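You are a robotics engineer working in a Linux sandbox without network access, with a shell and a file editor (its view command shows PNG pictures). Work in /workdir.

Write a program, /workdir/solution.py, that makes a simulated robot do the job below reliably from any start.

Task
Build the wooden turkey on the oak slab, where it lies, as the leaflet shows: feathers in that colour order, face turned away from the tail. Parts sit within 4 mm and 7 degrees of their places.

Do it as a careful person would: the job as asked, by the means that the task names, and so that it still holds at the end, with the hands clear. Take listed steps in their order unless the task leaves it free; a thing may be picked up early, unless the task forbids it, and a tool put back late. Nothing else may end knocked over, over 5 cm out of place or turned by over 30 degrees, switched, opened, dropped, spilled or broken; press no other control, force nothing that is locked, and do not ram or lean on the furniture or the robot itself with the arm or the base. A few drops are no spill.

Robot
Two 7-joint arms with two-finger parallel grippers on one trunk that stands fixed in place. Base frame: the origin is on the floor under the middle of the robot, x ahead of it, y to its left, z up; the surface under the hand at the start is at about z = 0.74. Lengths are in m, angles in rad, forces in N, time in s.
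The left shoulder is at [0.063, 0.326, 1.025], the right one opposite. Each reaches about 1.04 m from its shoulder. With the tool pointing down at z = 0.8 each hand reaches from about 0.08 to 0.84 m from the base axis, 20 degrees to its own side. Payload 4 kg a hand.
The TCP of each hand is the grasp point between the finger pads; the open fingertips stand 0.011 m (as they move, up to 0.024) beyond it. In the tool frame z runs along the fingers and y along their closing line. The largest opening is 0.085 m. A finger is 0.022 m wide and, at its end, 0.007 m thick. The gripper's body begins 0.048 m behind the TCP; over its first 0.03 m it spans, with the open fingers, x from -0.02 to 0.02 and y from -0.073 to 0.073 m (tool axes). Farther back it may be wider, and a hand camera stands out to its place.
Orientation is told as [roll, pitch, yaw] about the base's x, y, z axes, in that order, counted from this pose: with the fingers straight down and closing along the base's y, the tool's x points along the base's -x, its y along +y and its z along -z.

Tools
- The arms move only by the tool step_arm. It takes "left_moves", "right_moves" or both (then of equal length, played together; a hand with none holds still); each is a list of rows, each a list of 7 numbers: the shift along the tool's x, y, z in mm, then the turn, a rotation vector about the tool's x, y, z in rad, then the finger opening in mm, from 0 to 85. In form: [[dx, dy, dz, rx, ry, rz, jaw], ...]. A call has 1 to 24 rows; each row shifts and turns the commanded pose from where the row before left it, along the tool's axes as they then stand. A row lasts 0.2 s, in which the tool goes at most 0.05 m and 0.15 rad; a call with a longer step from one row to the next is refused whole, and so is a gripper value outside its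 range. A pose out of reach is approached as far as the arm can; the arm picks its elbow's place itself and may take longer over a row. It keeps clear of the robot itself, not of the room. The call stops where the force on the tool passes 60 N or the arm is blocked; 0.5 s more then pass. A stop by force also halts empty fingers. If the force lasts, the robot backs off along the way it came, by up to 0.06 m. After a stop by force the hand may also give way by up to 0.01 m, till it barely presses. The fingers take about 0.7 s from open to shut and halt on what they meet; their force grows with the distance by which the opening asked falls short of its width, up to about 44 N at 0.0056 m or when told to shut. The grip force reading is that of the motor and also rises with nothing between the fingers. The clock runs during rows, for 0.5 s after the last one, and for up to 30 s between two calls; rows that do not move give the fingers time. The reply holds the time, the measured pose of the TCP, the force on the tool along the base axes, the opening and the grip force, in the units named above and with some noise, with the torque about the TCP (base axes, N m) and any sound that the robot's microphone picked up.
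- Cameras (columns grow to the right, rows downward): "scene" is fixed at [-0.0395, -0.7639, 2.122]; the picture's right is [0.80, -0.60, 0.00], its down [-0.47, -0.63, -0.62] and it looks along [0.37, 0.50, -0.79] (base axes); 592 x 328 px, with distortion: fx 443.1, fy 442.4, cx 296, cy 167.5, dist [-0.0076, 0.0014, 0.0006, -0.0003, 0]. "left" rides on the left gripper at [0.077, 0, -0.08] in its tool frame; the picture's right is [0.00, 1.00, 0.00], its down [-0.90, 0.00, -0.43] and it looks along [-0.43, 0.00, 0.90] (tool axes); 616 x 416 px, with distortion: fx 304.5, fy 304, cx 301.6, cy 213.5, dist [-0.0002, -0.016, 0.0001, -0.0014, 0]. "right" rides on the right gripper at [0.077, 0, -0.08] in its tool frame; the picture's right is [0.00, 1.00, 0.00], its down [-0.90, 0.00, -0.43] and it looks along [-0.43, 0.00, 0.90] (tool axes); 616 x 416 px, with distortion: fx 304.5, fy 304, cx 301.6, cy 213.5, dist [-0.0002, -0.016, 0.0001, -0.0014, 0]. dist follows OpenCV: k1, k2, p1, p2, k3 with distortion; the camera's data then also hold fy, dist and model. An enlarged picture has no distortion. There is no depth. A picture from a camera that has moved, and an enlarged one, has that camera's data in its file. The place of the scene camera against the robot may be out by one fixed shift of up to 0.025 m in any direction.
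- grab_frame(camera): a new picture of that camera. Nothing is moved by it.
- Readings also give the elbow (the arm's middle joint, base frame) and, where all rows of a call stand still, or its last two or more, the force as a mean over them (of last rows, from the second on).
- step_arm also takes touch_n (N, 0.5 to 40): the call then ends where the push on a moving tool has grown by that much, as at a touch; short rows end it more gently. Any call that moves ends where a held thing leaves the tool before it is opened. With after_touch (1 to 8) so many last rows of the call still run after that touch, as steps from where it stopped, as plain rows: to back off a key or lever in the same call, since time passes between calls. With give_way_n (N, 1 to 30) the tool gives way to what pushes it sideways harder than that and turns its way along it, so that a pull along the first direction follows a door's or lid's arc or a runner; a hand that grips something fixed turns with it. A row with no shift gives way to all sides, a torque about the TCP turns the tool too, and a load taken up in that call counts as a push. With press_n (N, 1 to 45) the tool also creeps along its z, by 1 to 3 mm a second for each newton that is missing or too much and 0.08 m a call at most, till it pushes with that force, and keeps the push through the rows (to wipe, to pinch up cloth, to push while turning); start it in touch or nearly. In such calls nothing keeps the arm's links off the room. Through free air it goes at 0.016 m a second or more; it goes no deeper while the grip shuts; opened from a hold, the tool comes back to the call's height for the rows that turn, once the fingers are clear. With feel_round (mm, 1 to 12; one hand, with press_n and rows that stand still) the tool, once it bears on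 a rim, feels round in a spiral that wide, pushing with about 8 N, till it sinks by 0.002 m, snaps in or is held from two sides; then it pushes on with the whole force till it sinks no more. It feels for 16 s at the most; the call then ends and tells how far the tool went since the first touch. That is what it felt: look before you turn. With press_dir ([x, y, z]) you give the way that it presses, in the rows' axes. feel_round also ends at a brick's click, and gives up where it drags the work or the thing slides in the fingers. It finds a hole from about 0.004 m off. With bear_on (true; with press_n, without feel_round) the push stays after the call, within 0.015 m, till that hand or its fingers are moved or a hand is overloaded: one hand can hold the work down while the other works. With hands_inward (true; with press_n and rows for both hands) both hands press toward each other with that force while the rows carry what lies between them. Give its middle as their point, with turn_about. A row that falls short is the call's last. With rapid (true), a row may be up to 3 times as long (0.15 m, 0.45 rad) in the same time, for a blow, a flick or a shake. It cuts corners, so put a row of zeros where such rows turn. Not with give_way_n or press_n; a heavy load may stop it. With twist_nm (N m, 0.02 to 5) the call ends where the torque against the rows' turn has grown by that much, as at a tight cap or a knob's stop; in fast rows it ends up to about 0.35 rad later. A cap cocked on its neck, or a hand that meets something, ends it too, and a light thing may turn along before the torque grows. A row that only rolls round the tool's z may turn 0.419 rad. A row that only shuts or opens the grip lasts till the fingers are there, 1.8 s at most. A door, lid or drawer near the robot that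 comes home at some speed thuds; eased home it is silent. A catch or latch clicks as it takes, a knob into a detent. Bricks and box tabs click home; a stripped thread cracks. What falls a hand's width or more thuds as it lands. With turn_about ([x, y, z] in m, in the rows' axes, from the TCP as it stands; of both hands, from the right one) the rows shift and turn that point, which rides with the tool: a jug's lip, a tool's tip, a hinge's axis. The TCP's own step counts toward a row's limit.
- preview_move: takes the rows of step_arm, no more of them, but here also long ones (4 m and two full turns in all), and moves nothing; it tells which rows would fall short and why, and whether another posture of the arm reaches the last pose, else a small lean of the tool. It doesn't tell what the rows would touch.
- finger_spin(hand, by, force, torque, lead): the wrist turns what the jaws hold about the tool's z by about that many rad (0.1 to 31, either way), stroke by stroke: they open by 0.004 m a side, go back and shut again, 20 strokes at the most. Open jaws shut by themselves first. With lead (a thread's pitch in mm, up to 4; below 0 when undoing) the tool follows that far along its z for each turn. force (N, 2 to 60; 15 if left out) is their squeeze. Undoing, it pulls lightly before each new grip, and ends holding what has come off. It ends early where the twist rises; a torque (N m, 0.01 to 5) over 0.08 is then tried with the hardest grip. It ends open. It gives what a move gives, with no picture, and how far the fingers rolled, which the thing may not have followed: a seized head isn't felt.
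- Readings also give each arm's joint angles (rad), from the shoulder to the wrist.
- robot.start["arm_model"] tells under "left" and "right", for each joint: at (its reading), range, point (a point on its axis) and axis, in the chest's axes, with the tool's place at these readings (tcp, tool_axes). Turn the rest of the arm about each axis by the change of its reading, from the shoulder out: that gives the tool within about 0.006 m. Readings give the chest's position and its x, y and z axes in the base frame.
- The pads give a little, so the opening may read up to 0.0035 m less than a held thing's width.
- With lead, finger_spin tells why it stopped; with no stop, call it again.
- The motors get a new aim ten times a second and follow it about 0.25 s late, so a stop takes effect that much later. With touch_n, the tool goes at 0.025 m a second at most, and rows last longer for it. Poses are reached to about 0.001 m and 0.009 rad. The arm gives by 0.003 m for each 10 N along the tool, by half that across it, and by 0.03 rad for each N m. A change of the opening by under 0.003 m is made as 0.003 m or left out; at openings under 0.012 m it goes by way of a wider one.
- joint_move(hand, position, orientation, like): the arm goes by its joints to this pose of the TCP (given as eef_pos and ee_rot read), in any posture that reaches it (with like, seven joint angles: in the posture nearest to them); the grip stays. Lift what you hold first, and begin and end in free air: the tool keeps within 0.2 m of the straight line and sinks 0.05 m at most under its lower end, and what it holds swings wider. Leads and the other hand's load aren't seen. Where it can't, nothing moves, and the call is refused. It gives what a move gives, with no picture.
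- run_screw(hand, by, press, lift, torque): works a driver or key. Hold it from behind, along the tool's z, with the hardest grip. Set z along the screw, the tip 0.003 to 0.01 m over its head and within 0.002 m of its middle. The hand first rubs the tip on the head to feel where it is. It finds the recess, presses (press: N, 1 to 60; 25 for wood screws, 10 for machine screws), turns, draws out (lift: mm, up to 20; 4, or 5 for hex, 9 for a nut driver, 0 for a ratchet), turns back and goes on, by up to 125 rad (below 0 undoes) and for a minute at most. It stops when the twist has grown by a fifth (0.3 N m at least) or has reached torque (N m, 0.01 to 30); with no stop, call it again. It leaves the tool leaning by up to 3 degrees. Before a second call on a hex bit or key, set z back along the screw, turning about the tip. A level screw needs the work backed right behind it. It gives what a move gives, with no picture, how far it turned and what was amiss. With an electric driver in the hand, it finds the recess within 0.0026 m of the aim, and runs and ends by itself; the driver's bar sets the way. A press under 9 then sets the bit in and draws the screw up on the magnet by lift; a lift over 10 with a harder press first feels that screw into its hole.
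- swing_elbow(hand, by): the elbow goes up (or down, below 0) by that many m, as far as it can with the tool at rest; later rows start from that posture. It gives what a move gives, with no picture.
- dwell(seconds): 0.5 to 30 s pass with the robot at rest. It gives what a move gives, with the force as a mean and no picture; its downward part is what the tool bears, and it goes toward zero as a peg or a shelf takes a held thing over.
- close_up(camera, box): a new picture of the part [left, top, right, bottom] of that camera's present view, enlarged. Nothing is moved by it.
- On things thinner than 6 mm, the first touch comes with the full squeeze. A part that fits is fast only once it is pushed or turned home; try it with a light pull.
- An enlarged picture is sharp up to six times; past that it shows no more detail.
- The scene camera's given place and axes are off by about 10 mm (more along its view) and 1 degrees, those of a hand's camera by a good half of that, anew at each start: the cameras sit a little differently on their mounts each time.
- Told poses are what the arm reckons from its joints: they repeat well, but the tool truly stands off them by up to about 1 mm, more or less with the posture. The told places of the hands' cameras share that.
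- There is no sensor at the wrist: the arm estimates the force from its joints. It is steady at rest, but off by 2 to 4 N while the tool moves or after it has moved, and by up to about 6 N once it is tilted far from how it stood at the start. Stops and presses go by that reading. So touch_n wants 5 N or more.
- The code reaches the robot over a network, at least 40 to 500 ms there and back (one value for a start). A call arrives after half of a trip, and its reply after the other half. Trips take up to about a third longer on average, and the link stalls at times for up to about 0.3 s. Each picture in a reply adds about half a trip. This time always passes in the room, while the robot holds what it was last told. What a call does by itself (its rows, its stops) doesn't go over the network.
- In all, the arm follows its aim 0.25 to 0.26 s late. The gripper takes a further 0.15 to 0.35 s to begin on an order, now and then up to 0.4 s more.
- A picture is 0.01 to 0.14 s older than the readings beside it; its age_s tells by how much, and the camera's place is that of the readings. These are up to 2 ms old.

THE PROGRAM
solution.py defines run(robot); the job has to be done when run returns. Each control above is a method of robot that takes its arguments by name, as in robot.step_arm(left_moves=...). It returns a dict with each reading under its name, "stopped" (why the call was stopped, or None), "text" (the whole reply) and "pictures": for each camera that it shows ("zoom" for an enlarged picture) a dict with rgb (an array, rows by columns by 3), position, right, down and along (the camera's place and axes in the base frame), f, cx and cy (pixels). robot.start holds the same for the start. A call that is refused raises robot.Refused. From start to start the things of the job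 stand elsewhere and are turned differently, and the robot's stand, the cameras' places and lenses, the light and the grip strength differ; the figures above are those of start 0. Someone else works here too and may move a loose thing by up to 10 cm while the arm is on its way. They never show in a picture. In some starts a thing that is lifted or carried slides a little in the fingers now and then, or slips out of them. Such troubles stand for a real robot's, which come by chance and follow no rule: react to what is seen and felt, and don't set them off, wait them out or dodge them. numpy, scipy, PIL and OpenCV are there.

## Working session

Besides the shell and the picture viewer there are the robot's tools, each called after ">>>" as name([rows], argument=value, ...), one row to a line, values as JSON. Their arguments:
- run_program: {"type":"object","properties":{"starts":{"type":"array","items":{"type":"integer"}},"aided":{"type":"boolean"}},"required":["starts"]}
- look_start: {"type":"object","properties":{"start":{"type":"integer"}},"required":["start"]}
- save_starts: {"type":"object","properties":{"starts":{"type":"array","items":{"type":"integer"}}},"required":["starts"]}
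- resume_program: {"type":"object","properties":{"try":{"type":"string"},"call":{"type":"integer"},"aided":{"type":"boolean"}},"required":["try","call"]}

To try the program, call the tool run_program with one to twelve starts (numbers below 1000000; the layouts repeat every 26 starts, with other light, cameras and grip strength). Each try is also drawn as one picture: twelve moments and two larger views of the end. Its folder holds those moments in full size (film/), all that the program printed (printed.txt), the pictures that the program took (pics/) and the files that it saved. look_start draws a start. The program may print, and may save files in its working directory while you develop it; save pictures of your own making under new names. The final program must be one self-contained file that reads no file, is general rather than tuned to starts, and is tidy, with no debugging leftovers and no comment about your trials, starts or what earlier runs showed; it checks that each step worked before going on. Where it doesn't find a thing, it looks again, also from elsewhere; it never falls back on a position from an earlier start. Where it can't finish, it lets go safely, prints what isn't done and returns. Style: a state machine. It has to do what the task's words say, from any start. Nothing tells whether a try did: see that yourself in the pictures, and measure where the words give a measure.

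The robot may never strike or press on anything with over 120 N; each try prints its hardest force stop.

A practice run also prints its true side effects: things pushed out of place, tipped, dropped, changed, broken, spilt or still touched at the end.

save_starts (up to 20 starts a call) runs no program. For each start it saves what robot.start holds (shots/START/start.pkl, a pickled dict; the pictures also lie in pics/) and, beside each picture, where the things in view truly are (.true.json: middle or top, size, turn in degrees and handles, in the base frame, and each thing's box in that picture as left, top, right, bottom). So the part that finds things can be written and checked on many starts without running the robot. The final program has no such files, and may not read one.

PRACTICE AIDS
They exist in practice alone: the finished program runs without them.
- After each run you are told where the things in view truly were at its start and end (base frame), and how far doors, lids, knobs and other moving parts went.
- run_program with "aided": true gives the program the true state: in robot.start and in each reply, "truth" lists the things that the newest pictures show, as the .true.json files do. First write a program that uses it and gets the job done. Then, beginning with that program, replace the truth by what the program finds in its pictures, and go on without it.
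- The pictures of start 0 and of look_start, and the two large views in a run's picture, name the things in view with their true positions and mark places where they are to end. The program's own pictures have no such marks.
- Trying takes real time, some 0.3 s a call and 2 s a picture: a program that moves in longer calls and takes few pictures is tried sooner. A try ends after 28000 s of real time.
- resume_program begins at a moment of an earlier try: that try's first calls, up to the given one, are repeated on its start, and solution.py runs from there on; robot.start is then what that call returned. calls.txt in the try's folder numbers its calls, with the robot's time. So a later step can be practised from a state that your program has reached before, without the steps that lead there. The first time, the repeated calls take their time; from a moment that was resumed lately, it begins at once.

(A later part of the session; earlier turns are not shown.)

```bash
cd /workdir && cat src/30_vision.py src/40_arm.py
```

```text
# ---------------------------------------------------------------- fitting models to pictures

EDGE_CONTRAST = 0.025
GOOD_FIT = 0.86


class View:
    """One picture. The camera's true pose is the told one, corrected by its mount's error."""

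    def __init__(self, picture, told, mount, blockers=(), blue=0.0):
        self.rgb = np.asarray(picture["rgb"])
        self.image = cv2.GaussianBlur(np.log(self.rgb.astype(np.float32) + 20), (0, 0), 0.8)
        self.focal = np.array([picture["f"], picture.get("fy", picture["f"])])
        self.middle = np.array([picture["cx"], picture["cy"]]) - 0.5
        self.lens = picture.get("dist")
        self.told, self.mount, self.blockers, self.blue = told, mount, list(blockers), blue

    @property
    def camera(self):
        return self.told.pose @ self.mount.pose

    def project(self, points):
        local = apply(inv(self.camera), points)
        flat = local[..., :2] / np.maximum(local[..., 2:], 1e-3)
        if self.lens is not None:
            k1, k2, p1, p2 = self.lens[:4]
            x, y = np.clip(flat[..., 0], -1.1, 1.1), np.clip(flat[..., 1], -0.8, 0.8)
            r = x * x + y * y
            grow = k1 * r + k2 * r * r
            flat = flat + np.stack([x * grow + 2 * p1 * x * y + p2 * (r + 2 * x * x),
                                    y * grow + 2 * p2 * x * y + p1 * (r + 2 * y * y)], -1)
        return flat * self.focal + self.middle

    def rays(self, pixels):
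        """The directions in which the pixels look."""
        return unit(np.c_[(pixels - self.middle) / self.focal, np.ones(len(pixels))]) @ self.camera[:3, :3].T

    @cached_property
    def colours(self):
        """For each pixel: log red/green, log green/blue and log brightness, less those of the blue board."""
        rgb = cv2.GaussianBlur(self.rgb.astype(np.float32), (0, 0), 1.0) + 8
        return np.log(np.dstack([rgb[..., 0] / rgb[..., 1], rgb[..., 1] / rgb[..., 2], rgb.mean(2)])) - np.float32(self.blue)

    def colours_at(self, points):
        pixels = np.round(self.project(points)).astype(int)
        return self.colours[pixels[..., 1], pixels[..., 0]]

    def inside(self, pixels, border=2):
        return ((pixels > border) & (pixels < np.array(self.rgb.shape[1::-1]) - 1 - border)).all(-1)

    def shows(self, points, things):
        """Which of the points lie in the picture and are hidden neither by the things nor by the robot."""
        out = self.inside(self.project(points), 4)
        out[out] = ~hidden(self.camera[:3, 3], points[out], [*things, *self.blockers])
        return out

    def explained(self, things, printed):
        """The pixels that show the robot, one of the printed things, or an edge of one of the things."""
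        mask = np.zeros(self.rgb.shape[:2], np.uint8)
        for thing in [*printed, *self.blockers]:
            for solid in thing.shape.solids:
                corners = apply(thing.pose, solid.corners)
                corners = corners[apply(inv(self.camera), corners)[:, 2] > 0.02]
                if len(corners) > 2:
                    cv2.fillConvexPoly(mask, cv2.convexHull(np.round(self.project(corners)).astype(np.int32)), 1)
        for thing in things:
            points, ways = self.outline(thing, things)
            ends = points[:, None] + ways[:, None] * thing.shape.spacing * np.array([[-0.6], [0.6]])
            cv2.polylines(mask, np.round(self.project(ends)).astype(np.int32), False, 1, 2)
        return mask

    def tint(self, points, things):
        """The middle colour of those of the points that the picture shows, or None."""
        points = points[self.shows(points, things)]
        return np.median(self.colours_at(points), axis=0) if len(points) > 8 else None

    def outline(self, thing, others=()):
        """Points on the edges of a thing that this picture shows, and the edges' directions."""
        rows = thing.shape.outline(apply(inv(thing.pose), self.camera[:3, 3]))
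        points, ways = apply(thing.pose, rows[:, :3]), rows[:, 3:6] @ thing.pose[:3, :3].T
        keep = self.shows(points, [other for other in dict.fromkeys(others) if other is not thing])
        return points[keep], ways[keep]


def sample(image, pixels):
    pixels = pixels.astype(np.float32)
    return cv2.remap(image, pixels[..., 0], pixels[..., 1], cv2.INTER_LINEAR, borderMode=cv2.BORDER_REPLICATE)


class Matches:
    """For each point of a thing's outline, the picture's edges that lie across from it."""

    def __init__(self, view, thing, points, ways, reach):
        self.view, self.thing, self.points, self.ways = view, thing, points, ways
        camera = view.camera
        self.pixels = view.project(points)
        along = unit(view.project(points + 0.1 * MM * ways) - self.pixels)
        self.across = along[:, ::-1] * (1, -1)
        local = apply(inv(camera), points)
        self.scale = view.focal[0] / local[:, 2]
        slope = np.c_[self.across, -(self.across * local[:, :2]).sum(1) / local[:, 2]]
        self.slope = (slope * self.scale[:, None]) @ camera[:3, :3].T
        width = int(np.clip(reach * np.median(self.scale), 3, 70)) + 2
        steps = np.arange(-width, width + 1)
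        lines = self.pixels[:, None] + steps[:, None] * self.across[:, None]
        profile = sum(sample(view.image, lines + side * along[:, None]) for side in (-1.5, 0, 1.5)) / 3
        change = np.linalg.norm(profile[:, 2:] - profile[:, :-2], axis=2) / 2
        left, mid, right = change[:, :-2], change[:, 1:-1], change[:, 2:]
        peak = (mid >= left) & (mid > right)
        place = steps[2:-2] + 0.5 * (left - right) / np.minimum(left - 2 * mid + right, -1e-9) * peak
        strength = peak * mid ** 3 / (mid ** 3 + EDGE_CONTRAST ** 3)
        order = np.argsort(-strength * (1 + mid) * np.exp(-(place / width) ** 2), axis=1)[:, :6]
        self.place = np.take_along_axis(place, order, 1)
        self.strength = np.take_along_axis(strength, order, 1)

    def jacobian(self, frame_pose):
        turn = frame_pose[:3, :3]
        return np.hstack([self.slope @ turn, np.cross(self.points - frame_pose[:3, 3], self.slope) @ turn])

    def pull(self, moved, blur):
        """How far each point is drawn toward edges near it (pixels), and how firmly (0 to 1)."""
        width = np.maximum(blur * self.scale, 0.7)[:, None]
        off = self.place - moved[..., None]
        weight = self.strength * np.exp(-0.5 * (off / width) ** 2)
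        total = weight.sum(-1)
        return (weight * off).sum(-1) / (total + 1e-9), total / (total + 0.15), weight.max(-1)


def match(views, things, others, reach):
    out = []
    for view, thing in product(views, things):
        points, ways = view.outline(thing, [*things, *others])
        if len(points) > 5:
            out.append(Matches(view, thing, points, ways, reach))
    return out


def refine(views, things, others=(), blurs=(2.0, 1.2, 0.7, 0.4, 0.25, 0.25)):
    """Moves every doubtful frame so that the things' edges fall on those in the pictures.

    blurs (mm) says, round by round, how far off an edge may be. Returns the information matrix's
    inverse for each frame.
    """
    frames = [*things, *(v.told for v in views), *(v.mount for v in views)]
    frames = [f for f in dict.fromkeys(frames) if f.covariance is not None]
    slot = {f: slice(6 * i, 6 * i + 6) for i, f in enumerate(frames)}
    stiffness = block_diag(*(np.linalg.inv(f.covariance) for f in frames))
    for blur in np.array(blurs) * MM:
        found = match(views, things, others, 3 * blur)
        jacobians = []
        for m in found:
            rows = np.zeros((len(m.points), len(stiffness)))
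            for frame, where, sign in ((m.thing, m.thing.pose, 1), (m.view.told, m.view.told.pose, -1),
                                       (m.view.mount, m.view.camera, -1)):
                if frame in slot:
                    rows[:, slot[frame]] = sign * m.jacobian(where)
            jacobians.append(rows)
        offset = np.concatenate([log6(inv(f.guess) @ f.pose) for f in frames])
        step = np.zeros(len(stiffness))
        for _ in range(4):
            normal, force = stiffness, -stiffness @ (offset + step)
            for m, rows in zip(found, jacobians):
                off, firm, _ = m.pull(rows @ step, blur)
                weight = firm / (1.0 + (np.maximum(0.3 * MM, blur) * m.scale) ** 2)
                normal = normal + rows.T @ (rows * weight[:, None])
                force = force + rows.T @ (weight * off)
            step += np.linalg.solve(normal, force)
        for f in frames:
            f.pose = f.pose @ exp6(step[slot[f]])
    covariance = np.linalg.inv(normal)
    return {f: covariance[slot[f], slot[f]] for f in frames}


def support(views, thing, others=(), blur=0.4):
    """The share of a thing's outline that the pictures bear out, and the number of points tried."""
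    found = match(views, [thing], others, 3 * blur * MM)
    if not found:
        return 0.0, 0
    hits = np.concatenate([m.pull(np.zeros(len(m.points)), blur * MM)[2] for m in found])
    return float(hits.mean()), len(hits)


def fit(views, things, others, reaches=(1.2, 3, 5), guesses=(), odds=0.0):
    """Refines with ever wider searches for edges (mm), then from other guesses at the first thing's pose.

    Keeps the best result, where a guess has to win by the odds, and gives the share of each thing's
    outline that it bears out.
    """
    frames = [*things, *(view.told for view in views)]
    start, best = [frame.pose for frame in frames], (-np.inf, None)
    for reach, first, handicap in chain(((r, start[0], 0) for r in reaches), ((3, g, odds) for g in guesses)):
        things[0].put(first, things[0].covariance)
        refine(views, things, others, np.geomspace(reach, 0.3, 4 + int(reach)))
        shares, counts = np.array([support([view], thing, [*things, *others], 0.5)
                                   for view, thing in product(views, things)]).T
        merit = (shares - 0.45) @ np.sqrt(counts) - handicap
        if globals().get('DBG'): print('      ',round(merit+handicap,2),shares,counts)
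        if merit > best[0]:
            best = (merit + 0.2, [frame.pose for frame in frames])
        for frame, where in zip(frames, start):
            frame.pose = where
        if (shares[counts > 25] > GOOD_FIT).all():
            break
    for frame, where in zip(frames, best[1]):
        frame.pose = where
    return [support(views, thing, [*things, *others], 0.5)[0] for thing in things]

# ---------------------------------------------------------------- the arms

TOOL_DOWN = np.diag([-1.0, 1.0, -1.0])
JOINT_SPARE = np.array([0.15, 0.15, 0.15, 0.14, 0.15, 0.12, 0.15])
LINK_RADIUS, ELBOW_ROOM = 52 * MM, 150 * MM
LINKS = [Shape([turned([(LINK_RADIUS / MM, -50), (LINK_RADIUS / MM, length + 50)], count=10)]) for length in (421, 314)]


class Chain:
    """An arm's kinematics, for many postures at once."""

    def __init__(self, start, side):
        model = start["arm_model"][side]
        chest = pose(np.array(start["chest axes"]).T, start["chest position"])
        self.zero, self.limits = np.array(model["at"]), np.array(model["range"])
        self.points = apply(chest, np.array(model["point"]))
        self.axes = unit(np.array(model["axis"])) @ chest[:3, :3].T
        self.tool = chest @ pose(np.array(model["tool_axes"]).T, model["tcp"])
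        self.wrist = apply(inv(self.tool), self.points[5])
        self.shoulder = np.r_[self.points[0, :2], self.points[1, 2]]
        self.upper, self.fore = (np.linalg.norm(self.points[i + 2] - self.points[i]) for i in (1, 3))

    def forward(self, joints):
        """The tool's poses and the joints' points and axes."""
        carry, points, axes = np.eye(4), [], []
        for i, (point, axis) in enumerate(zip(self.points, self.axes)):
            turn = Rotation.from_rotvec(np.outer(joints[:, i] - self.zero[i], axis)).as_matrix()
            carry = carry @ pose(turn, point - turn @ point)
            points.append(carry[:, :3, :3] @ point + carry[:, :3, 3])
            axes.append(carry[:, :3, :3] @ axis)
        return carry @ self.tool, np.stack(points, 1), np.stack(axes, 1)

    def solve(self, tools):
        """The two postures, elbow up and wrist bent either way, for each tool pose; and their strain.

        The strain grows near the joints' limits and is infinite where the pose cannot be had.
        """
        flat = tools.reshape(-1, 4, 4)
        wrists = flat[:, :3, :3] @ self.wrist + flat[:, :3, 3]
        aim, joints, miss = wrists - self.shoulder, np.zeros((len(flat), 7)), 0
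        for _ in range(4):
            aim = aim + miss
            bend = ((aim ** 2).sum(1) - self.upper ** 2 - self.fore ** 2) / (2 * self.upper * self.fore)
            bend = np.arccos(np.clip(bend, -1, 1))
            joints[:, 0], joints[:, 3] = np.arctan2(aim[:, 1], aim[:, 0]) * np.sign(self.axes[0, 2]), bend
            joints[:, 1] = (np.arctan2(np.hypot(aim[:, 0], aim[:, 1]), aim[:, 2])
                            - np.arctan2(self.fore * np.sin(bend), self.upper + self.fore * np.cos(bend)))
            straight, points, axes = self.forward(joints)
            miss = wrists - points[:, 5]
        basis = np.stack([np.cross(axes[:, 5], axes[:, 4]), axes[:, 5], axes[:, 4]], -1)
        turn = basis.swapaxes(1, 2) @ flat[:, :3, :3] @ straight[:, :3, :3].swapaxes(1, 2) @ basis
        cramped = np.maximum(ELBOW_ROOM - TRUNK.distance(points[:, 3], 1.0), 0) / (10 * MM)
        joints[:, 4] = np.arctan2(turn[:, 1, 2], turn[:, 0, 2])
        joints[:, 5] = np.arccos(np.clip(turn[:, 2, 2], -1, 1))
        joints[:, 6] = np.arctan2(turn[:, 2, 1], -turn[:, 2, 0]) * np.sign((axes[:, 4] * axes[:, 6]).sum(1))
        joints = np.stack([joints, joints * (1, 1, 1, 1, 1, -1, 1) + (0, 0, 0, 0, np.pi, 0, np.pi)], 1)
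        joints = (joints + np.pi) % (2 * np.pi) - np.pi
        spare = np.minimum(joints - self.limits[:, 0], self.limits[:, 1] - joints) - JOINT_SPARE
        strain = (3 * np.maximum(0.25 - spare, 0)).sum(-1) + 8 * np.maximum(0.4 - np.abs(joints[..., 5]), 0)
        strain += cramped[:, None]
        strain[(spare.min(-1) < 0) | (np.linalg.norm(miss, axis=1) > 2 * MM)[:, None]] = np.inf
        return joints.reshape(tools.shape[:-2] + (2, 7)), strain.reshape(tools.shape[:-2] + (2,))

    def follow(self, paths, start):
        """For each path of tool poses: the postures along it that suit an arm now at start, and their cost."""
        joints, strain = self.solve(paths)
        cost = strain.max(1) + travel_time(start, joints[:, 0])
        cost[np.abs(joints - joints[:, :1]).max((1, 3)) > 1.2] = np.inf
        return joints[np.arange(len(paths)), :, cost.argmin(1)], cost.min(1)


def travel_time(a, b):
    """Roughly the seconds between two postures; bending the wrist the other way is slow."""
    change = np.abs(a - b)
    return (change.max(-1) + 0.2 * change.sum(-1)) * np.where(a[..., 5] * b[..., 5] < 0, 2.5, 1.0)


def camera_pose(picture):
    axes = np.column_stack([picture["right"], picture["down"], picture["along"]])
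    return pose(Rotation.from_matrix(axes).as_matrix(), picture["position"])


class Arm:
    """An arm's readings, the pose and opening that it was last told, and what it holds."""

    def __init__(self, start, side):
        self.side, self.chain = side, Chain(start, side)
        self.sign = np.sign(self.chain.shoulder[1])
        self.read(start)
        self.aim, self.jaw = self.pose, 85.0
        self.picture = start["pictures"][side]
        self.lens = inv(self.pose) @ camera_pose(self.picture)
        self.mount = Frame(np.eye(4))
        self.blue = np.zeros(3)
        self.load = self.hold = self.grasp = self.other = None

    def read(self, reply):
        turn = Rotation.from_euler("xyz", reply[f"{self.side}_ee_rot"]).as_matrix() @ TOOL_DOWN
        self.pose = pose(turn, reply[f"{self.side}_eef_pos"])
        self.joints = np.array(reply[f"{self.side}_joint angles"])
        self.opening = reply[f"{self.side}_opening"] / MM
        self.force = np.array(reply[f"{self.side}_force"])

    @property
    def camera(self):
        return self.pose @ self.lens @ self.mount.pose

    def things(self, joints=None, tool=None, opening=None):
        """The hand and the two long links as they stand now, or as they would at the given posture."""
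        if joints is None:
            joints, tool, opening = self.joints, self.pose, self.opening
        points = self.chain.forward(joints[None])[1][0, 1::2]
        return [Thing(hand(opening).shape, tool)] + [Thing(shape, pose(at=a) @ facing(b - a))
                                                     for shape, a, b in zip(LINKS, points, points[1:])]
```

```bash
cd /workdir && cat src/50_world.py
```

```text
# ---------------------------------------------------------------- the world and the planner

FAR = 20 * MM
STANDOFF = 55
APPROACH = 22
HAND_OVER_COST = 25
DETOURS = grid((0, -90), (0, 60, 140, 220), (0, 70))[1:]
MEETING_PLACES = [(0.41, 0.0, 0.92), (0.44, 0.0, 0.99)]
MEETING_TURNS = pose(Rotation.random(900, random_state=1).as_matrix())


class Trouble(Exception):
    """A step could not be done as planned."""


class Part(Thing):
    """A part of the turkey. Its seat is its finished pose in the axes of its host."""

    def __init__(self, name, kind, colour, host, entry):
        super().__init__(kind.shape, np.eye(4))
        self.name, self.kind, self.colour, self.host = name, kind, colour, host
        self.seat = entry @ shift(z=-kind.travel)
        self.known = self.seated = False

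    @property
    def goal(self):
        return self.host.pose @ self.seat

    def misfit(self):
        """How far the part's foot is from its finished place, and by what angle the part is turned from it."""
        foot = shift(z=self.kind.travel / 2)
        return gap(self.kind.alike(self.pose, self.goal) @ foot, self.goal @ foot)

    def judge(self, known):
        """Notes whether the part has been seen and, if so, whether it sits in its place."""
        off, tilt = self.misfit()
        self.known, self.seated = known, known and off < 3.5 * MM and tilt < 6.5 * DEG


def parts_in_order(slab, colours):
    """The parts in the order of the leaflet's steps."""
    tail, body = Part("tail", TAIL, "tail", slab, TAIL_MORTISE), Part("body", BODY, "body", slab, BODY_MORTISE)
    head = Part("head", HEAD, "head", body, HEAD_SLOT)
    return [tail, *(Part(f"{c} feather", FEATHER, c, tail, s) for c, s in zip(colours, FEATHER_SLOTS)), body,
            Part("pumpkin", PUMPKIN, "pumpkin", slab, SLAB_PEG),
            *(Part("wing", WING, "wing", body, s) for s in WING_SLOTS), head, Part("hat", HAT, "hat", head, HEAD_PEG)]


@dataclass
class Way:
    """One use of a grasp: the tool's poses on a short straight path, and the postures there."""
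    arm: Arm
    grasp: Grasp
    path: np.ndarray
    joints: np.ndarray
    opening: float
    cost: float

    def swept(self):
        """The arm as it stands at each pose of the path."""
        return [thing for joints, tool in zip(self.joints, self.path)
                for thing in self.arm.things(joints, tool, self.opening)]


@dataclass
class Meeting:
    """A hand-over: the giver's way in and out, and the taker's."""
    give: Way
    take: Way


def tightness(room):
    """The cost of having so little room."""
    return np.where(room < 1 * MM, np.inf, 12 * np.maximum(1 - room / (8 * MM), 0) ** 2)


def backed(tools, *distances):
    """For each tool pose, the poses at the given distances (mm) behind it."""
    return tools[..., None, :, :] @ np.array([shift(z=-d) for d in distances])


def hand_room(tools, opening, things, bulky=()):
    """How near a hand comes to the things; the bulky ones count only for its rear."""
    model = hand(opening)
    front = distance(apply(tools, model.front), things, FAR + 2 * MM) - model.margins
    rear = distance(apply(tools, model.rear), [*things, *bulky], FAR + 6 * MM) - 6 * MM
    return np.minimum(np.minimum(front.min(-1), rear.min(-1)), FAR)


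def link_room(arm, joints, things):
    """How near an arm's two long links come to the things at each of the postures."""
    points, share = arm.chain.forward(joints)[1], np.linspace(0, 1, 7)[:, None]
    links = np.hstack([points[:, [i]] * (1 - share) + points[:, [i + 2]] * share for i in (1, 3)])
    return distance(links, things, 0.2).min(1) - LINK_RADIUS - 15 * MM


def takers(held, grasps, turns):
    """The grasps, each in all its turns, that a second hand can come to while one holds the part.

    Gives for each the turned grasp, the grasp itself and the cost of its tightness.
    """
    out, giver = [], [Thing(hand(held.width).shape, held.tool)]
    for width in {grasp.width for grasp in grasps}:
        options = [(turn @ grasp.tool, grasp) for grasp in grasps if grasp.width == width
                   for turn in thin_out(turns, 8) if held.tool[:3, 2] @ (turn @ grasp.tool)[:3, 2] < 0.3]
        if options:
            rooms = hand_room(backed(np.array([tool for tool, _ in options]), 0, 20), width + 20, giver).min(1)
            out += [(Grasp(tool, width, grasp.cost), grasp, tightness(room - 3 * MM) + 2 * held.tool[:3, 2] @ tool[:3, 2])
                    for (tool, grasp), room in zip(options, rooms) if room > 4 * MM]
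    return out


def lets_go(held, taken):
    """Whether the giving hand can open and back off from the taking one."""
    return hand_room(backed(held.tool, 0, 20), held.width + 14, [Thing(hand(taken.width).shape, taken.tool)]).min() > 4 * MM


def pinches(part, things):
    """Grasps from above, across a lying part's length, in which the pads meet it at opposite places."""
    points, found = apply(part.pose, part.shape.fine_skin) - part.centre, {}
    for yaw, tilt, lean in product(range(0, 180, 15), (-40, -22, -10, 0, 10, 22, 40), (-28, -14, 0, 14, 28)):
        turn = pose(at=part.centre) @ spin(EZ, yaw) @ pose(TOOL_DOWN) @ spin(EY, tilt) @ spin(EX, lean)
        if abs(turn[:3, 1] @ part.pose[:3, 2]) > 0.42:
            continue
        local = np.float32(points @ turn[:3, :3] / MM)
        x, y, z = local.T
        places = grid(np.arange(x.min(), x.max(), 5), np.arange(z.min() + 4, min(z.max(), z.min() + 36), 2))
        aside, beyond = np.abs(x - np.float32(places[:, :1])), z - np.float32(places[:, 1:])
        sure, maybe = (aside < 9) & (beyond < -2), (aside < 13) & (beyond < 2)
        ends, touches, wedge, slight = [], [], 0, 0
        for side in (-1, 1):
            heights = np.where(sure, side * y, -99)
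            top = heights.max(1)
            wedge = wedge + np.where(maybe, side * y, -99).max(1) - top
            touching = np.float32(heights > top[:, None] - 0.7)
            touches.append(touching @ local[:, ::2] / touching.sum(1, keepdims=True))
            ends.append(side * top)
            slight = slight + 8 / touching.sum(1)
        width, middle = ends[1] - ends[0], (ends[0] + ends[1]) / 2
        skew = np.arctan2(np.linalg.norm(touches[0] - touches[1], axis=1), width) / DEG
        depth = places[:, 1] - np.maximum(touches[0], touches[1])[:, 1]
        cost = 3 + (skew / 7) ** 2 + wedge + slight + 0.4 * np.maximum(8 - depth, 0) + np.abs(places[:, 0]) / 25
        good = np.nonzero((width > 5) & (width < WIDEST - 10) & (skew < 22) & (wedge < 2.2))[0]
        if not len(good):
            continue
        tips = np.c_[places[good, 0], middle[good], places[good, 1]][:, None] + grid((-11, 0, 11), [0], [0])
        tips = np.hstack([tips + np.outer(side * (width[good] / 2 + out), EY)[:, None]
                          for side in (-1, 1) for out in (0, 6, 13)])
        for i, total in zip(good, cost[good] + tightness(distance(apply(turn, tips * MM), things, FAR).min(1))):
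            tool = inv(part.pose) @ turn @ shift(places[i, 0], middle[i], places[i, 1] - fingertip(width[i]))
            key = (yaw // 30, tilt, round(places[i, 0] / 10))
            if total < found.get(key, (np.inf,))[0]:
                found[key] = (total, tool, round(width[i]), cost[i])
    best = sorted(found.values(), key=lambda item: item[0])[:80]
    return [Grasp(tool @ roll, width, cost) for _, tool, width, cost in best for roll in FLIP]


def detours(arm, ends, tools, dice):
    """Sets of postures by which a route may go round things: over and behind its ends, then anywhere near."""
    vias = []
    for end, tool in zip(ends, tools):
        moved = np.array([shift(x, 0, z) @ tool @ shift(z=-back) for x, z, back in DETOURS])
        joints, cost = arm.chain.follow(moved[:, None], end)
        vias.append(joints[np.isfinite(cost), 0])
    yield np.vstack(vias)
    for scatter in (0.2, 0.45, 0.3, 0.6):
        shares = np.clip(dice.uniform(-0.3, 1.3, (30, 1)), 0, 1)
        joints = ends[0] + shares * (ends[1] - ends[0]) + dice.normal(0, scatter, (30, 7)) * (1, 1, 0, 1, 1, 1, 1)
        yield np.clip(joints, arm.chain.limits[:, 0] + JOINT_SPARE, arm.chain.limits[:, 1] - JOINT_SPARE)


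def lift_of(part):
    """The shift that takes a part clear: along its length if it stands or is in its place, else straight up."""
    axis = part.pose[:3, 2]
    stands = axis[2] > 0.96 or part.misfit()[0] < 25 * MM
    return pose(at=(axis if stands else EZ) * (part.kind.travel + 25) * MM)


class World:
    """Where everything is thought to be, and how the arms can move among it."""

    def __init__(self, start):
        self.left, self.right = self.arms = Arm(start, "left"), Arm(start, "right")
        self.left.other, self.right.other = self.right, self.left
        self.board = self.slab = self.leaflet = None
        self.parts = []
        self.mishaps, self.shunned, self.dice = [], [], np.random.default_rng(0)

    def stand(self):
        return Thing(LEAFLET_STAND, self.leaflet.pose)

    def things(self, *without):
        if self.board is None:
            return [Thing(TRUNK, np.eye(4)), Thing(ROOM, pose(at=(0.6, -0.08, TABLE_TOP + 0.2)))]
        fixed = [Thing(TRUNK, np.eye(4)), Thing(ROOM, self.board.pose), Thing(STOPPERS, self.board.pose),
                 self.stand(), self.board, self.slab]
        return [t for t in fixed + [p for p in self.parts if p.known] if t not in without]

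    def seen(self, *without):
        """The things whose edges show in pictures."""
        return [t for t in [self.board, self.slab, Thing(STOPPERS, self.board.pose)]
                + [p for p in self.parts if p.known] if t not in without]

    def ground(self, points):
        """The points of the table, the board or the slab that lie under the given ones."""
        out = points.copy()
        out[:, 2] = self.board.pose[2, 3] - BOARD_THICKNESS
        for thing in (self.board, self.slab):
            top = thing.shape.solids[0]
            over = top.heights(apply(inv(thing.pose), points) * (1, 1, 0) + top.centre * EZ).max(1) < 0
            out[over, 2] = thing.pose[2, 3] + top.high[2]
        return out

    def settle(self, part):
        """Sets a loose part that seems to be nearly on the ground exactly on it."""
        corners = apply(part.pose, part.shape.corners)
        afloat = (corners - self.ground(corners))[:, 2].min()
        if abs(afloat) < 4 * MM:
            part.pose = pose(at=-afloat * EZ) @ part.pose

    def clutter(self):
        return [] if self.board is None else [Thing(CLUTTER, self.board.pose)]

    def room(self, arm, joints, things, tools=None, opening=None):
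        """How near an arm and its load come to the things at each of the postures."""
        tools = arm.chain.forward(joints)[0] if tools is None else tools
        out = np.minimum(hand_room(tools, opening or arm.opening, things, self.clutter()),
                         link_room(arm, joints, things))
        if arm.load:
            out = np.minimum(out, distance(apply(tools @ arm.hold, arm.load.shape.skin), things, FAR).min(1))
        return out

    def unsure(self):
        """The space in which parts that have not been found may be standing."""
        found = self.board is None or (self.parts and all(part.known for part in self.parts))
        return [] if found else [Thing(LOW_SPACE, self.board.pose)]

    def obstacles(self, arm):
        return self.things(arm.load) + arm.other.things()

    def route(self, arm, goal, tool):
        """Postures that lead to the goal posture by straight joint moves, or None."""
        groups, ends = (self.things(arm.load), arm.other.things(), self.unsure()), np.array([arm.joints, goal])

        def rooms(joints):
            tools = arm.chain.forward(joints)[0]
            return tools[:, :3, 3], np.array([self.room(arm, joints, things, tools) for things in groups if things])

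        end_places, end_rooms = rooms(ends)
        if (end_rooms[:, 1] < np.minimum(end_rooms[:, 0], 0))[:2].any():
            return None

        def clear(joints):
            """Whether the postures keep their distance; near the ends they may be as close as these are."""
            places, room = rooms(joints)
            wanted = (end_rooms[:, None] + 0.25 * np.linalg.norm(places[:, None] - end_places, axis=2)).min(2)
            return (room >= np.minimum(wanted, 18 * MM) - 1.5 * MM).all(0)

        @lru_cache(maxsize=None)
        def free(a, b):
            joints = np.linspace(stops[a], stops[b], int(np.abs(stops[a] - stops[b]).max() / 0.035) + 2)
            return all(clear(joints[i::4]).all() for i in (1, 3, 2, 0) if i < len(joints))

        stops = ends
        if free(0, 1):
            return [goal]
        for more in detours(arm, ends, (arm.pose, tool), self.dice):
            stops = np.vstack([stops, more[clear(more)]]) if len(more) else stops
            times = travel_time(stops[:, None], stops) + 0.3
            for _ in range(400):
                before = dijkstra(times, indices=0, return_predecessors=True)[1]
                if before[1] < 0:
                    break
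                path = [1]
                while path[0]:
                    path.insert(0, before[path[0]])
                blocked = next((leg for leg in zip(path, path[1:]) if not free(*sorted(leg))), None)
                if blocked is None:
                    return list(stops[path[1:]])
                times[blocked] = times[blocked[::-1]] = 0
        return None

    def viewpoints(self, arm, groups, prefer, ranges=(0.25, 0.34), lowest=20, keep_clear=()):
        """Tool poses and postures, best first, from which an arm's camera sees each group of points.

        prefer gives a further cost from the tool poses, the lines of sight and the shares seen.
        """
        target = np.mean([points.mean(0) for points in groups], 0)
        sights = np.array([(spin(EZ, heading) @ spin(EY, dip))[:3, 0] for dip in range(lowest, 86, 13)
                           for heading in np.arange(0, 360, 18 / np.cos(dip * DEG))])
        eyes = np.vstack([target - reach * sights for reach in ranges])
        rolls = spin(EZ, np.arange(0, 360, 40)) @ spin(EX, -8) @ inv(arm.lens @ arm.mount.pose)
        tools = ((pose(at=eyes) @ facing(target - eyes))[:, None] @ rolls).reshape(-1, 4, 4)
        joints, cost = arm.chain.follow(tools[:, None], arm.joints)
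        eye = np.repeat(np.arange(len(eyes)), len(rolls))
        seen = apply(inv(arm.camera), target)
        if abs(seen[0]) < 0.6 * seen[2] and -0.45 * seen[2] < seen[1] < 0.1 * seen[2] < 0.1 * (max(ranges) + 0.1):
            eyes, eye = np.vstack([eyes, arm.camera[:3, 3]]), np.r_[eye, len(eyes)]
            tools, joints, cost = np.r_[tools, [arm.pose]], np.r_[joints, [[arm.joints]]], np.r_[cost, -2.5]
        keep = np.isfinite(cost)
        if not keep.any():
            return
        tools, joints, cost = tools[keep], joints[keep, 0], cost[keep]
        used, eye = np.unique(eye[keep], return_inverse=True)
        things = self.obstacles(arm)
        share = np.min([1 - hidden(eyes[used, None], thin_out(points, 40), things).mean(1) for points in groups], 0)
        share = (share / max(share.max(), 0.25))[eye]
        crossed = (arm.other.pose[1, 3] - tools[:, 1, 3]) * arm.sign + 0.05
        cost = cost + 40 * np.maximum(crossed, 0) + prefer(tools, unit(target - eyes[used])[eye], share)
        for place in self.shunned:
            cost += 6 * (np.linalg.norm(eyes[used] - place, axis=1) < 0.09)[eye]
        order = [i for i in np.argsort(cost) if share[i] > 0.2]
        for first in range(0, len(order), 12):
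            batch = order[first:first + 12]
            for i, room in zip(batch, self.room(arm, joints[batch], [*things, *keep_clear, *self.unsure()],
                                                tools[batch])):
                if room >= 18 * MM:
                    yield tools[i], joints[i], cost[i]

    def wariness(self, part, grasp):
        """The cost of a grasp's being like those that have failed on this part."""
        return sum(8 for other, failed in self.mishaps
                   if other is part and (np.array(gap(failed.tool, grasp.tool)) < (10 * MM, 25 * DEG)).all())

    def ways(self, arm, part, where, grasps, outward, gaps, placing):
        """The ways, best first, in which an arm can take a part from a pose or put it there.

        A path runs from the standoff behind the grasp, by the grasp, to where the part is clear.
        """
        things, ways = self.things(part), []
        options = [(grasp, where @ turn @ grasp.tool) for grasp in grasps for turn in part.kind.turns]
        options = [(grasp, tool) for grasp, tool in options if tool[2, 2] < 0.2]
        if not options:
            return ways
        paths = np.array([[tool @ shift(z=-STANDOFF), tool, outward @ tool] for _, tool in options])
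        joints, cost = arm.chain.follow(paths[:, ::-1] if placing else paths, arm.joints)
        joints = joints[:, ::-1] if placing else joints
        cost = cost + [grasp.cost + self.wariness(part, grasp) for grasp, _ in options]
        cost += tightness(link_room(arm, joints.reshape(-1, 7), things).reshape(-1, 3).min(1))
        widths = np.array([grasp.width for grasp, _ in options])
        for width in set(widths[np.isfinite(cost)]):
            rows = np.nonzero(np.isfinite(cost) & (widths == width))[0]
            shut = hand_room(paths[rows, 1], width, things, self.clutter())
            rows, shut = rows[shut > 1 * MM], shut[shut > 1 * MM]
            if not len(rows):
                continue
            carried = np.stack([between(np.eye(4), outward, share) @ paths[rows, 1] for share in (0.3, 0.6, 1)], 1)
            shut = np.minimum(shut, hand_room(carried, width, things, self.clutter()).min(1))
            sweep = backed(paths[rows, 1], 0, 18, 36, STANDOFF)
            rooms = [np.minimum(shut, hand_room(sweep, width + extra, things, self.clutter()).min(1)) for extra in gaps]
            extra_cost = np.array([tightness(room) + 1.5 * i for i, room in enumerate(rooms)])
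            ways += [Way(arm, options[row][0], paths[row], joints[row], width + gaps[best], cost[row] + added)
                     for row, best, added in zip(rows, extra_cost.argmin(0), extra_cost.min(0)) if np.isfinite(added)]
        return sorted(ways, key=lambda way: way.cost)

    def picks(self, part):
        """The ways, best first, in which either arm can take a part from where it is."""
        grasps = part.kind.grasps + (pinches(part, self.things(part)) if part.pose[2, 2] < 0.96 else [])
        return sorted((way for arm in self.arms
                       for way in self.ways(arm, part, part.pose, grasps, lift_of(part), (24, 12, 7), False)),
                      key=lambda way: way.cost)

    def placings(self, arm, part, grasps):
        outward = pose(at=part.goal[:3, 2] * (part.kind.travel + APPROACH) * MM)
        return self.ways(arm, part, part.goal, grasps, outward, (14,), True)

    def meeting(self, part, hold, taken, then):
        """The best place for a hand-over, or None; then is the posture that the taker has to go on to."""
        giver, taker, grasp, things = hold.arm, hold.arm.other, hold.grasp, self.things(part)
        middle, opening = pose(at=-(grasp.tool[:3, 3] + taken.tool[:3, 3]) / 2), taken.width + 20
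        places = np.concatenate([pose(at=at) @ MEETING_TURNS @ middle for at in MEETING_PLACES])
        gives, takes = backed(places @ grasp.tool, 0, STANDOFF), backed(places @ taken.tool, STANDOFF, 0)
        give_joints, give_cost = giver.chain.follow(gives, hold.joints[-1])
        take_joints, take_cost = taker.chain.follow(takes, taker.joints)
        cost = give_cost + take_cost + (0 if then is None else travel_time(take_joints[:, 1], then))
        for i in np.argsort(cost)[:min(80, np.isfinite(cost).sum())]:
            links = giver.things(give_joints[i, 0], gives[i, 0], grasp.width)[1:]
            if min(hand_room(gives[i], grasp.width, things, self.clutter()).min(),
                   link_room(giver, give_joints[i], things).min(),
                   self.room(taker, take_joints[i], things + links, takes[i], opening).min()) > 15 * MM:
                return Meeting(Way(giver, grasp, gives[i], give_joints[i], grasp.width + 14, give_cost[i]),
                               Way(taker, taken, takes[i], take_joints[i], opening, take_cost[i]))
        return None

    def hand_overs(self, part, holds, ends):
        """Hand-overs, best first: to a grasp that can seat the part, then to one that leads to such a grasp."""
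        kind, options = part.kind, []
        for hold in holds:
            last = ends[hold.arm.other]
            options += [(hold.cost + cost + last[grasp][0].cost + self.wariness(part, taken), hold, taken,
                         last[grasp][0].joints[2]) for taken, grasp, cost in takers(hold.grasp, last, kind.turns)]
        yield from sorted(options, key=lambda option: option[0])[:60]
        options = [(hold.cost + cost + grasp.cost + self.wariness(part, taken) + 2 * HAND_OVER_COST, hold, taken, None)
                   for hold in holds for taken, grasp, cost in takers(hold.grasp, kind.grasps, kind.turns)]
        for cost, hold, taken, then in sorted(options, key=lambda option: option[0])[:400]:
            if any(tight < 6 and lets_go(taken, last) for last, _, tight in takers(taken, ends[hold.arm], kind.turns)):
                yield cost, hold, taken, then

    def plan(self, part, holds):
        """The cheapest way on from one of the holds: (hold, placing) or (hold, meeting)."""
        ends, direct, unlike_holds = {arm: {} for arm in self.arms}, (np.inf, None, None), {}
        for arm in self.arms:
            own = [hold for hold in holds if hold.arm is arm]
            for way in self.placings(arm, part, list(dict.fromkeys([hold.grasp for hold in own] + part.kind.grasps))):
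                way.cost -= travel_time(arm.joints, way.joints[2])
                for hold in (hold for hold in own if hold.grasp is way.grasp):
                    cost = hold.cost + way.cost + travel_time(hold.joints[-1], way.joints[2])
                    direct = (cost, hold, way) if cost < direct[0] else direct
                if way.grasp in part.kind.grasps:
                    ends[arm].setdefault(way.grasp, []).append(way)
        for hold in holds:
            place = np.round(np.r_[hold.grasp.tool[:3, 3] / (15 * MM), hold.grasp.tool[:3, 2] * 1.5])
            unlike_holds.setdefault((hold.arm, *place), hold)
        if holds and direct[0] > holds[0].cost + HAND_OVER_COST:
            for cost, hold, taken, then in self.hand_overs(part, list(unlike_holds.values())[:16], ends):
                if cost + HAND_OVER_COST > direct[0]:
                    break
                meeting = lets_go(hold.grasp, taken) and self.meeting(part, hold, taken, then)
                if meeting:
                    return hold, meeting
        if not direct[1]:
            raise Trouble(f"no way to bring the {part.name} to its place")
        return direct[1:]
```

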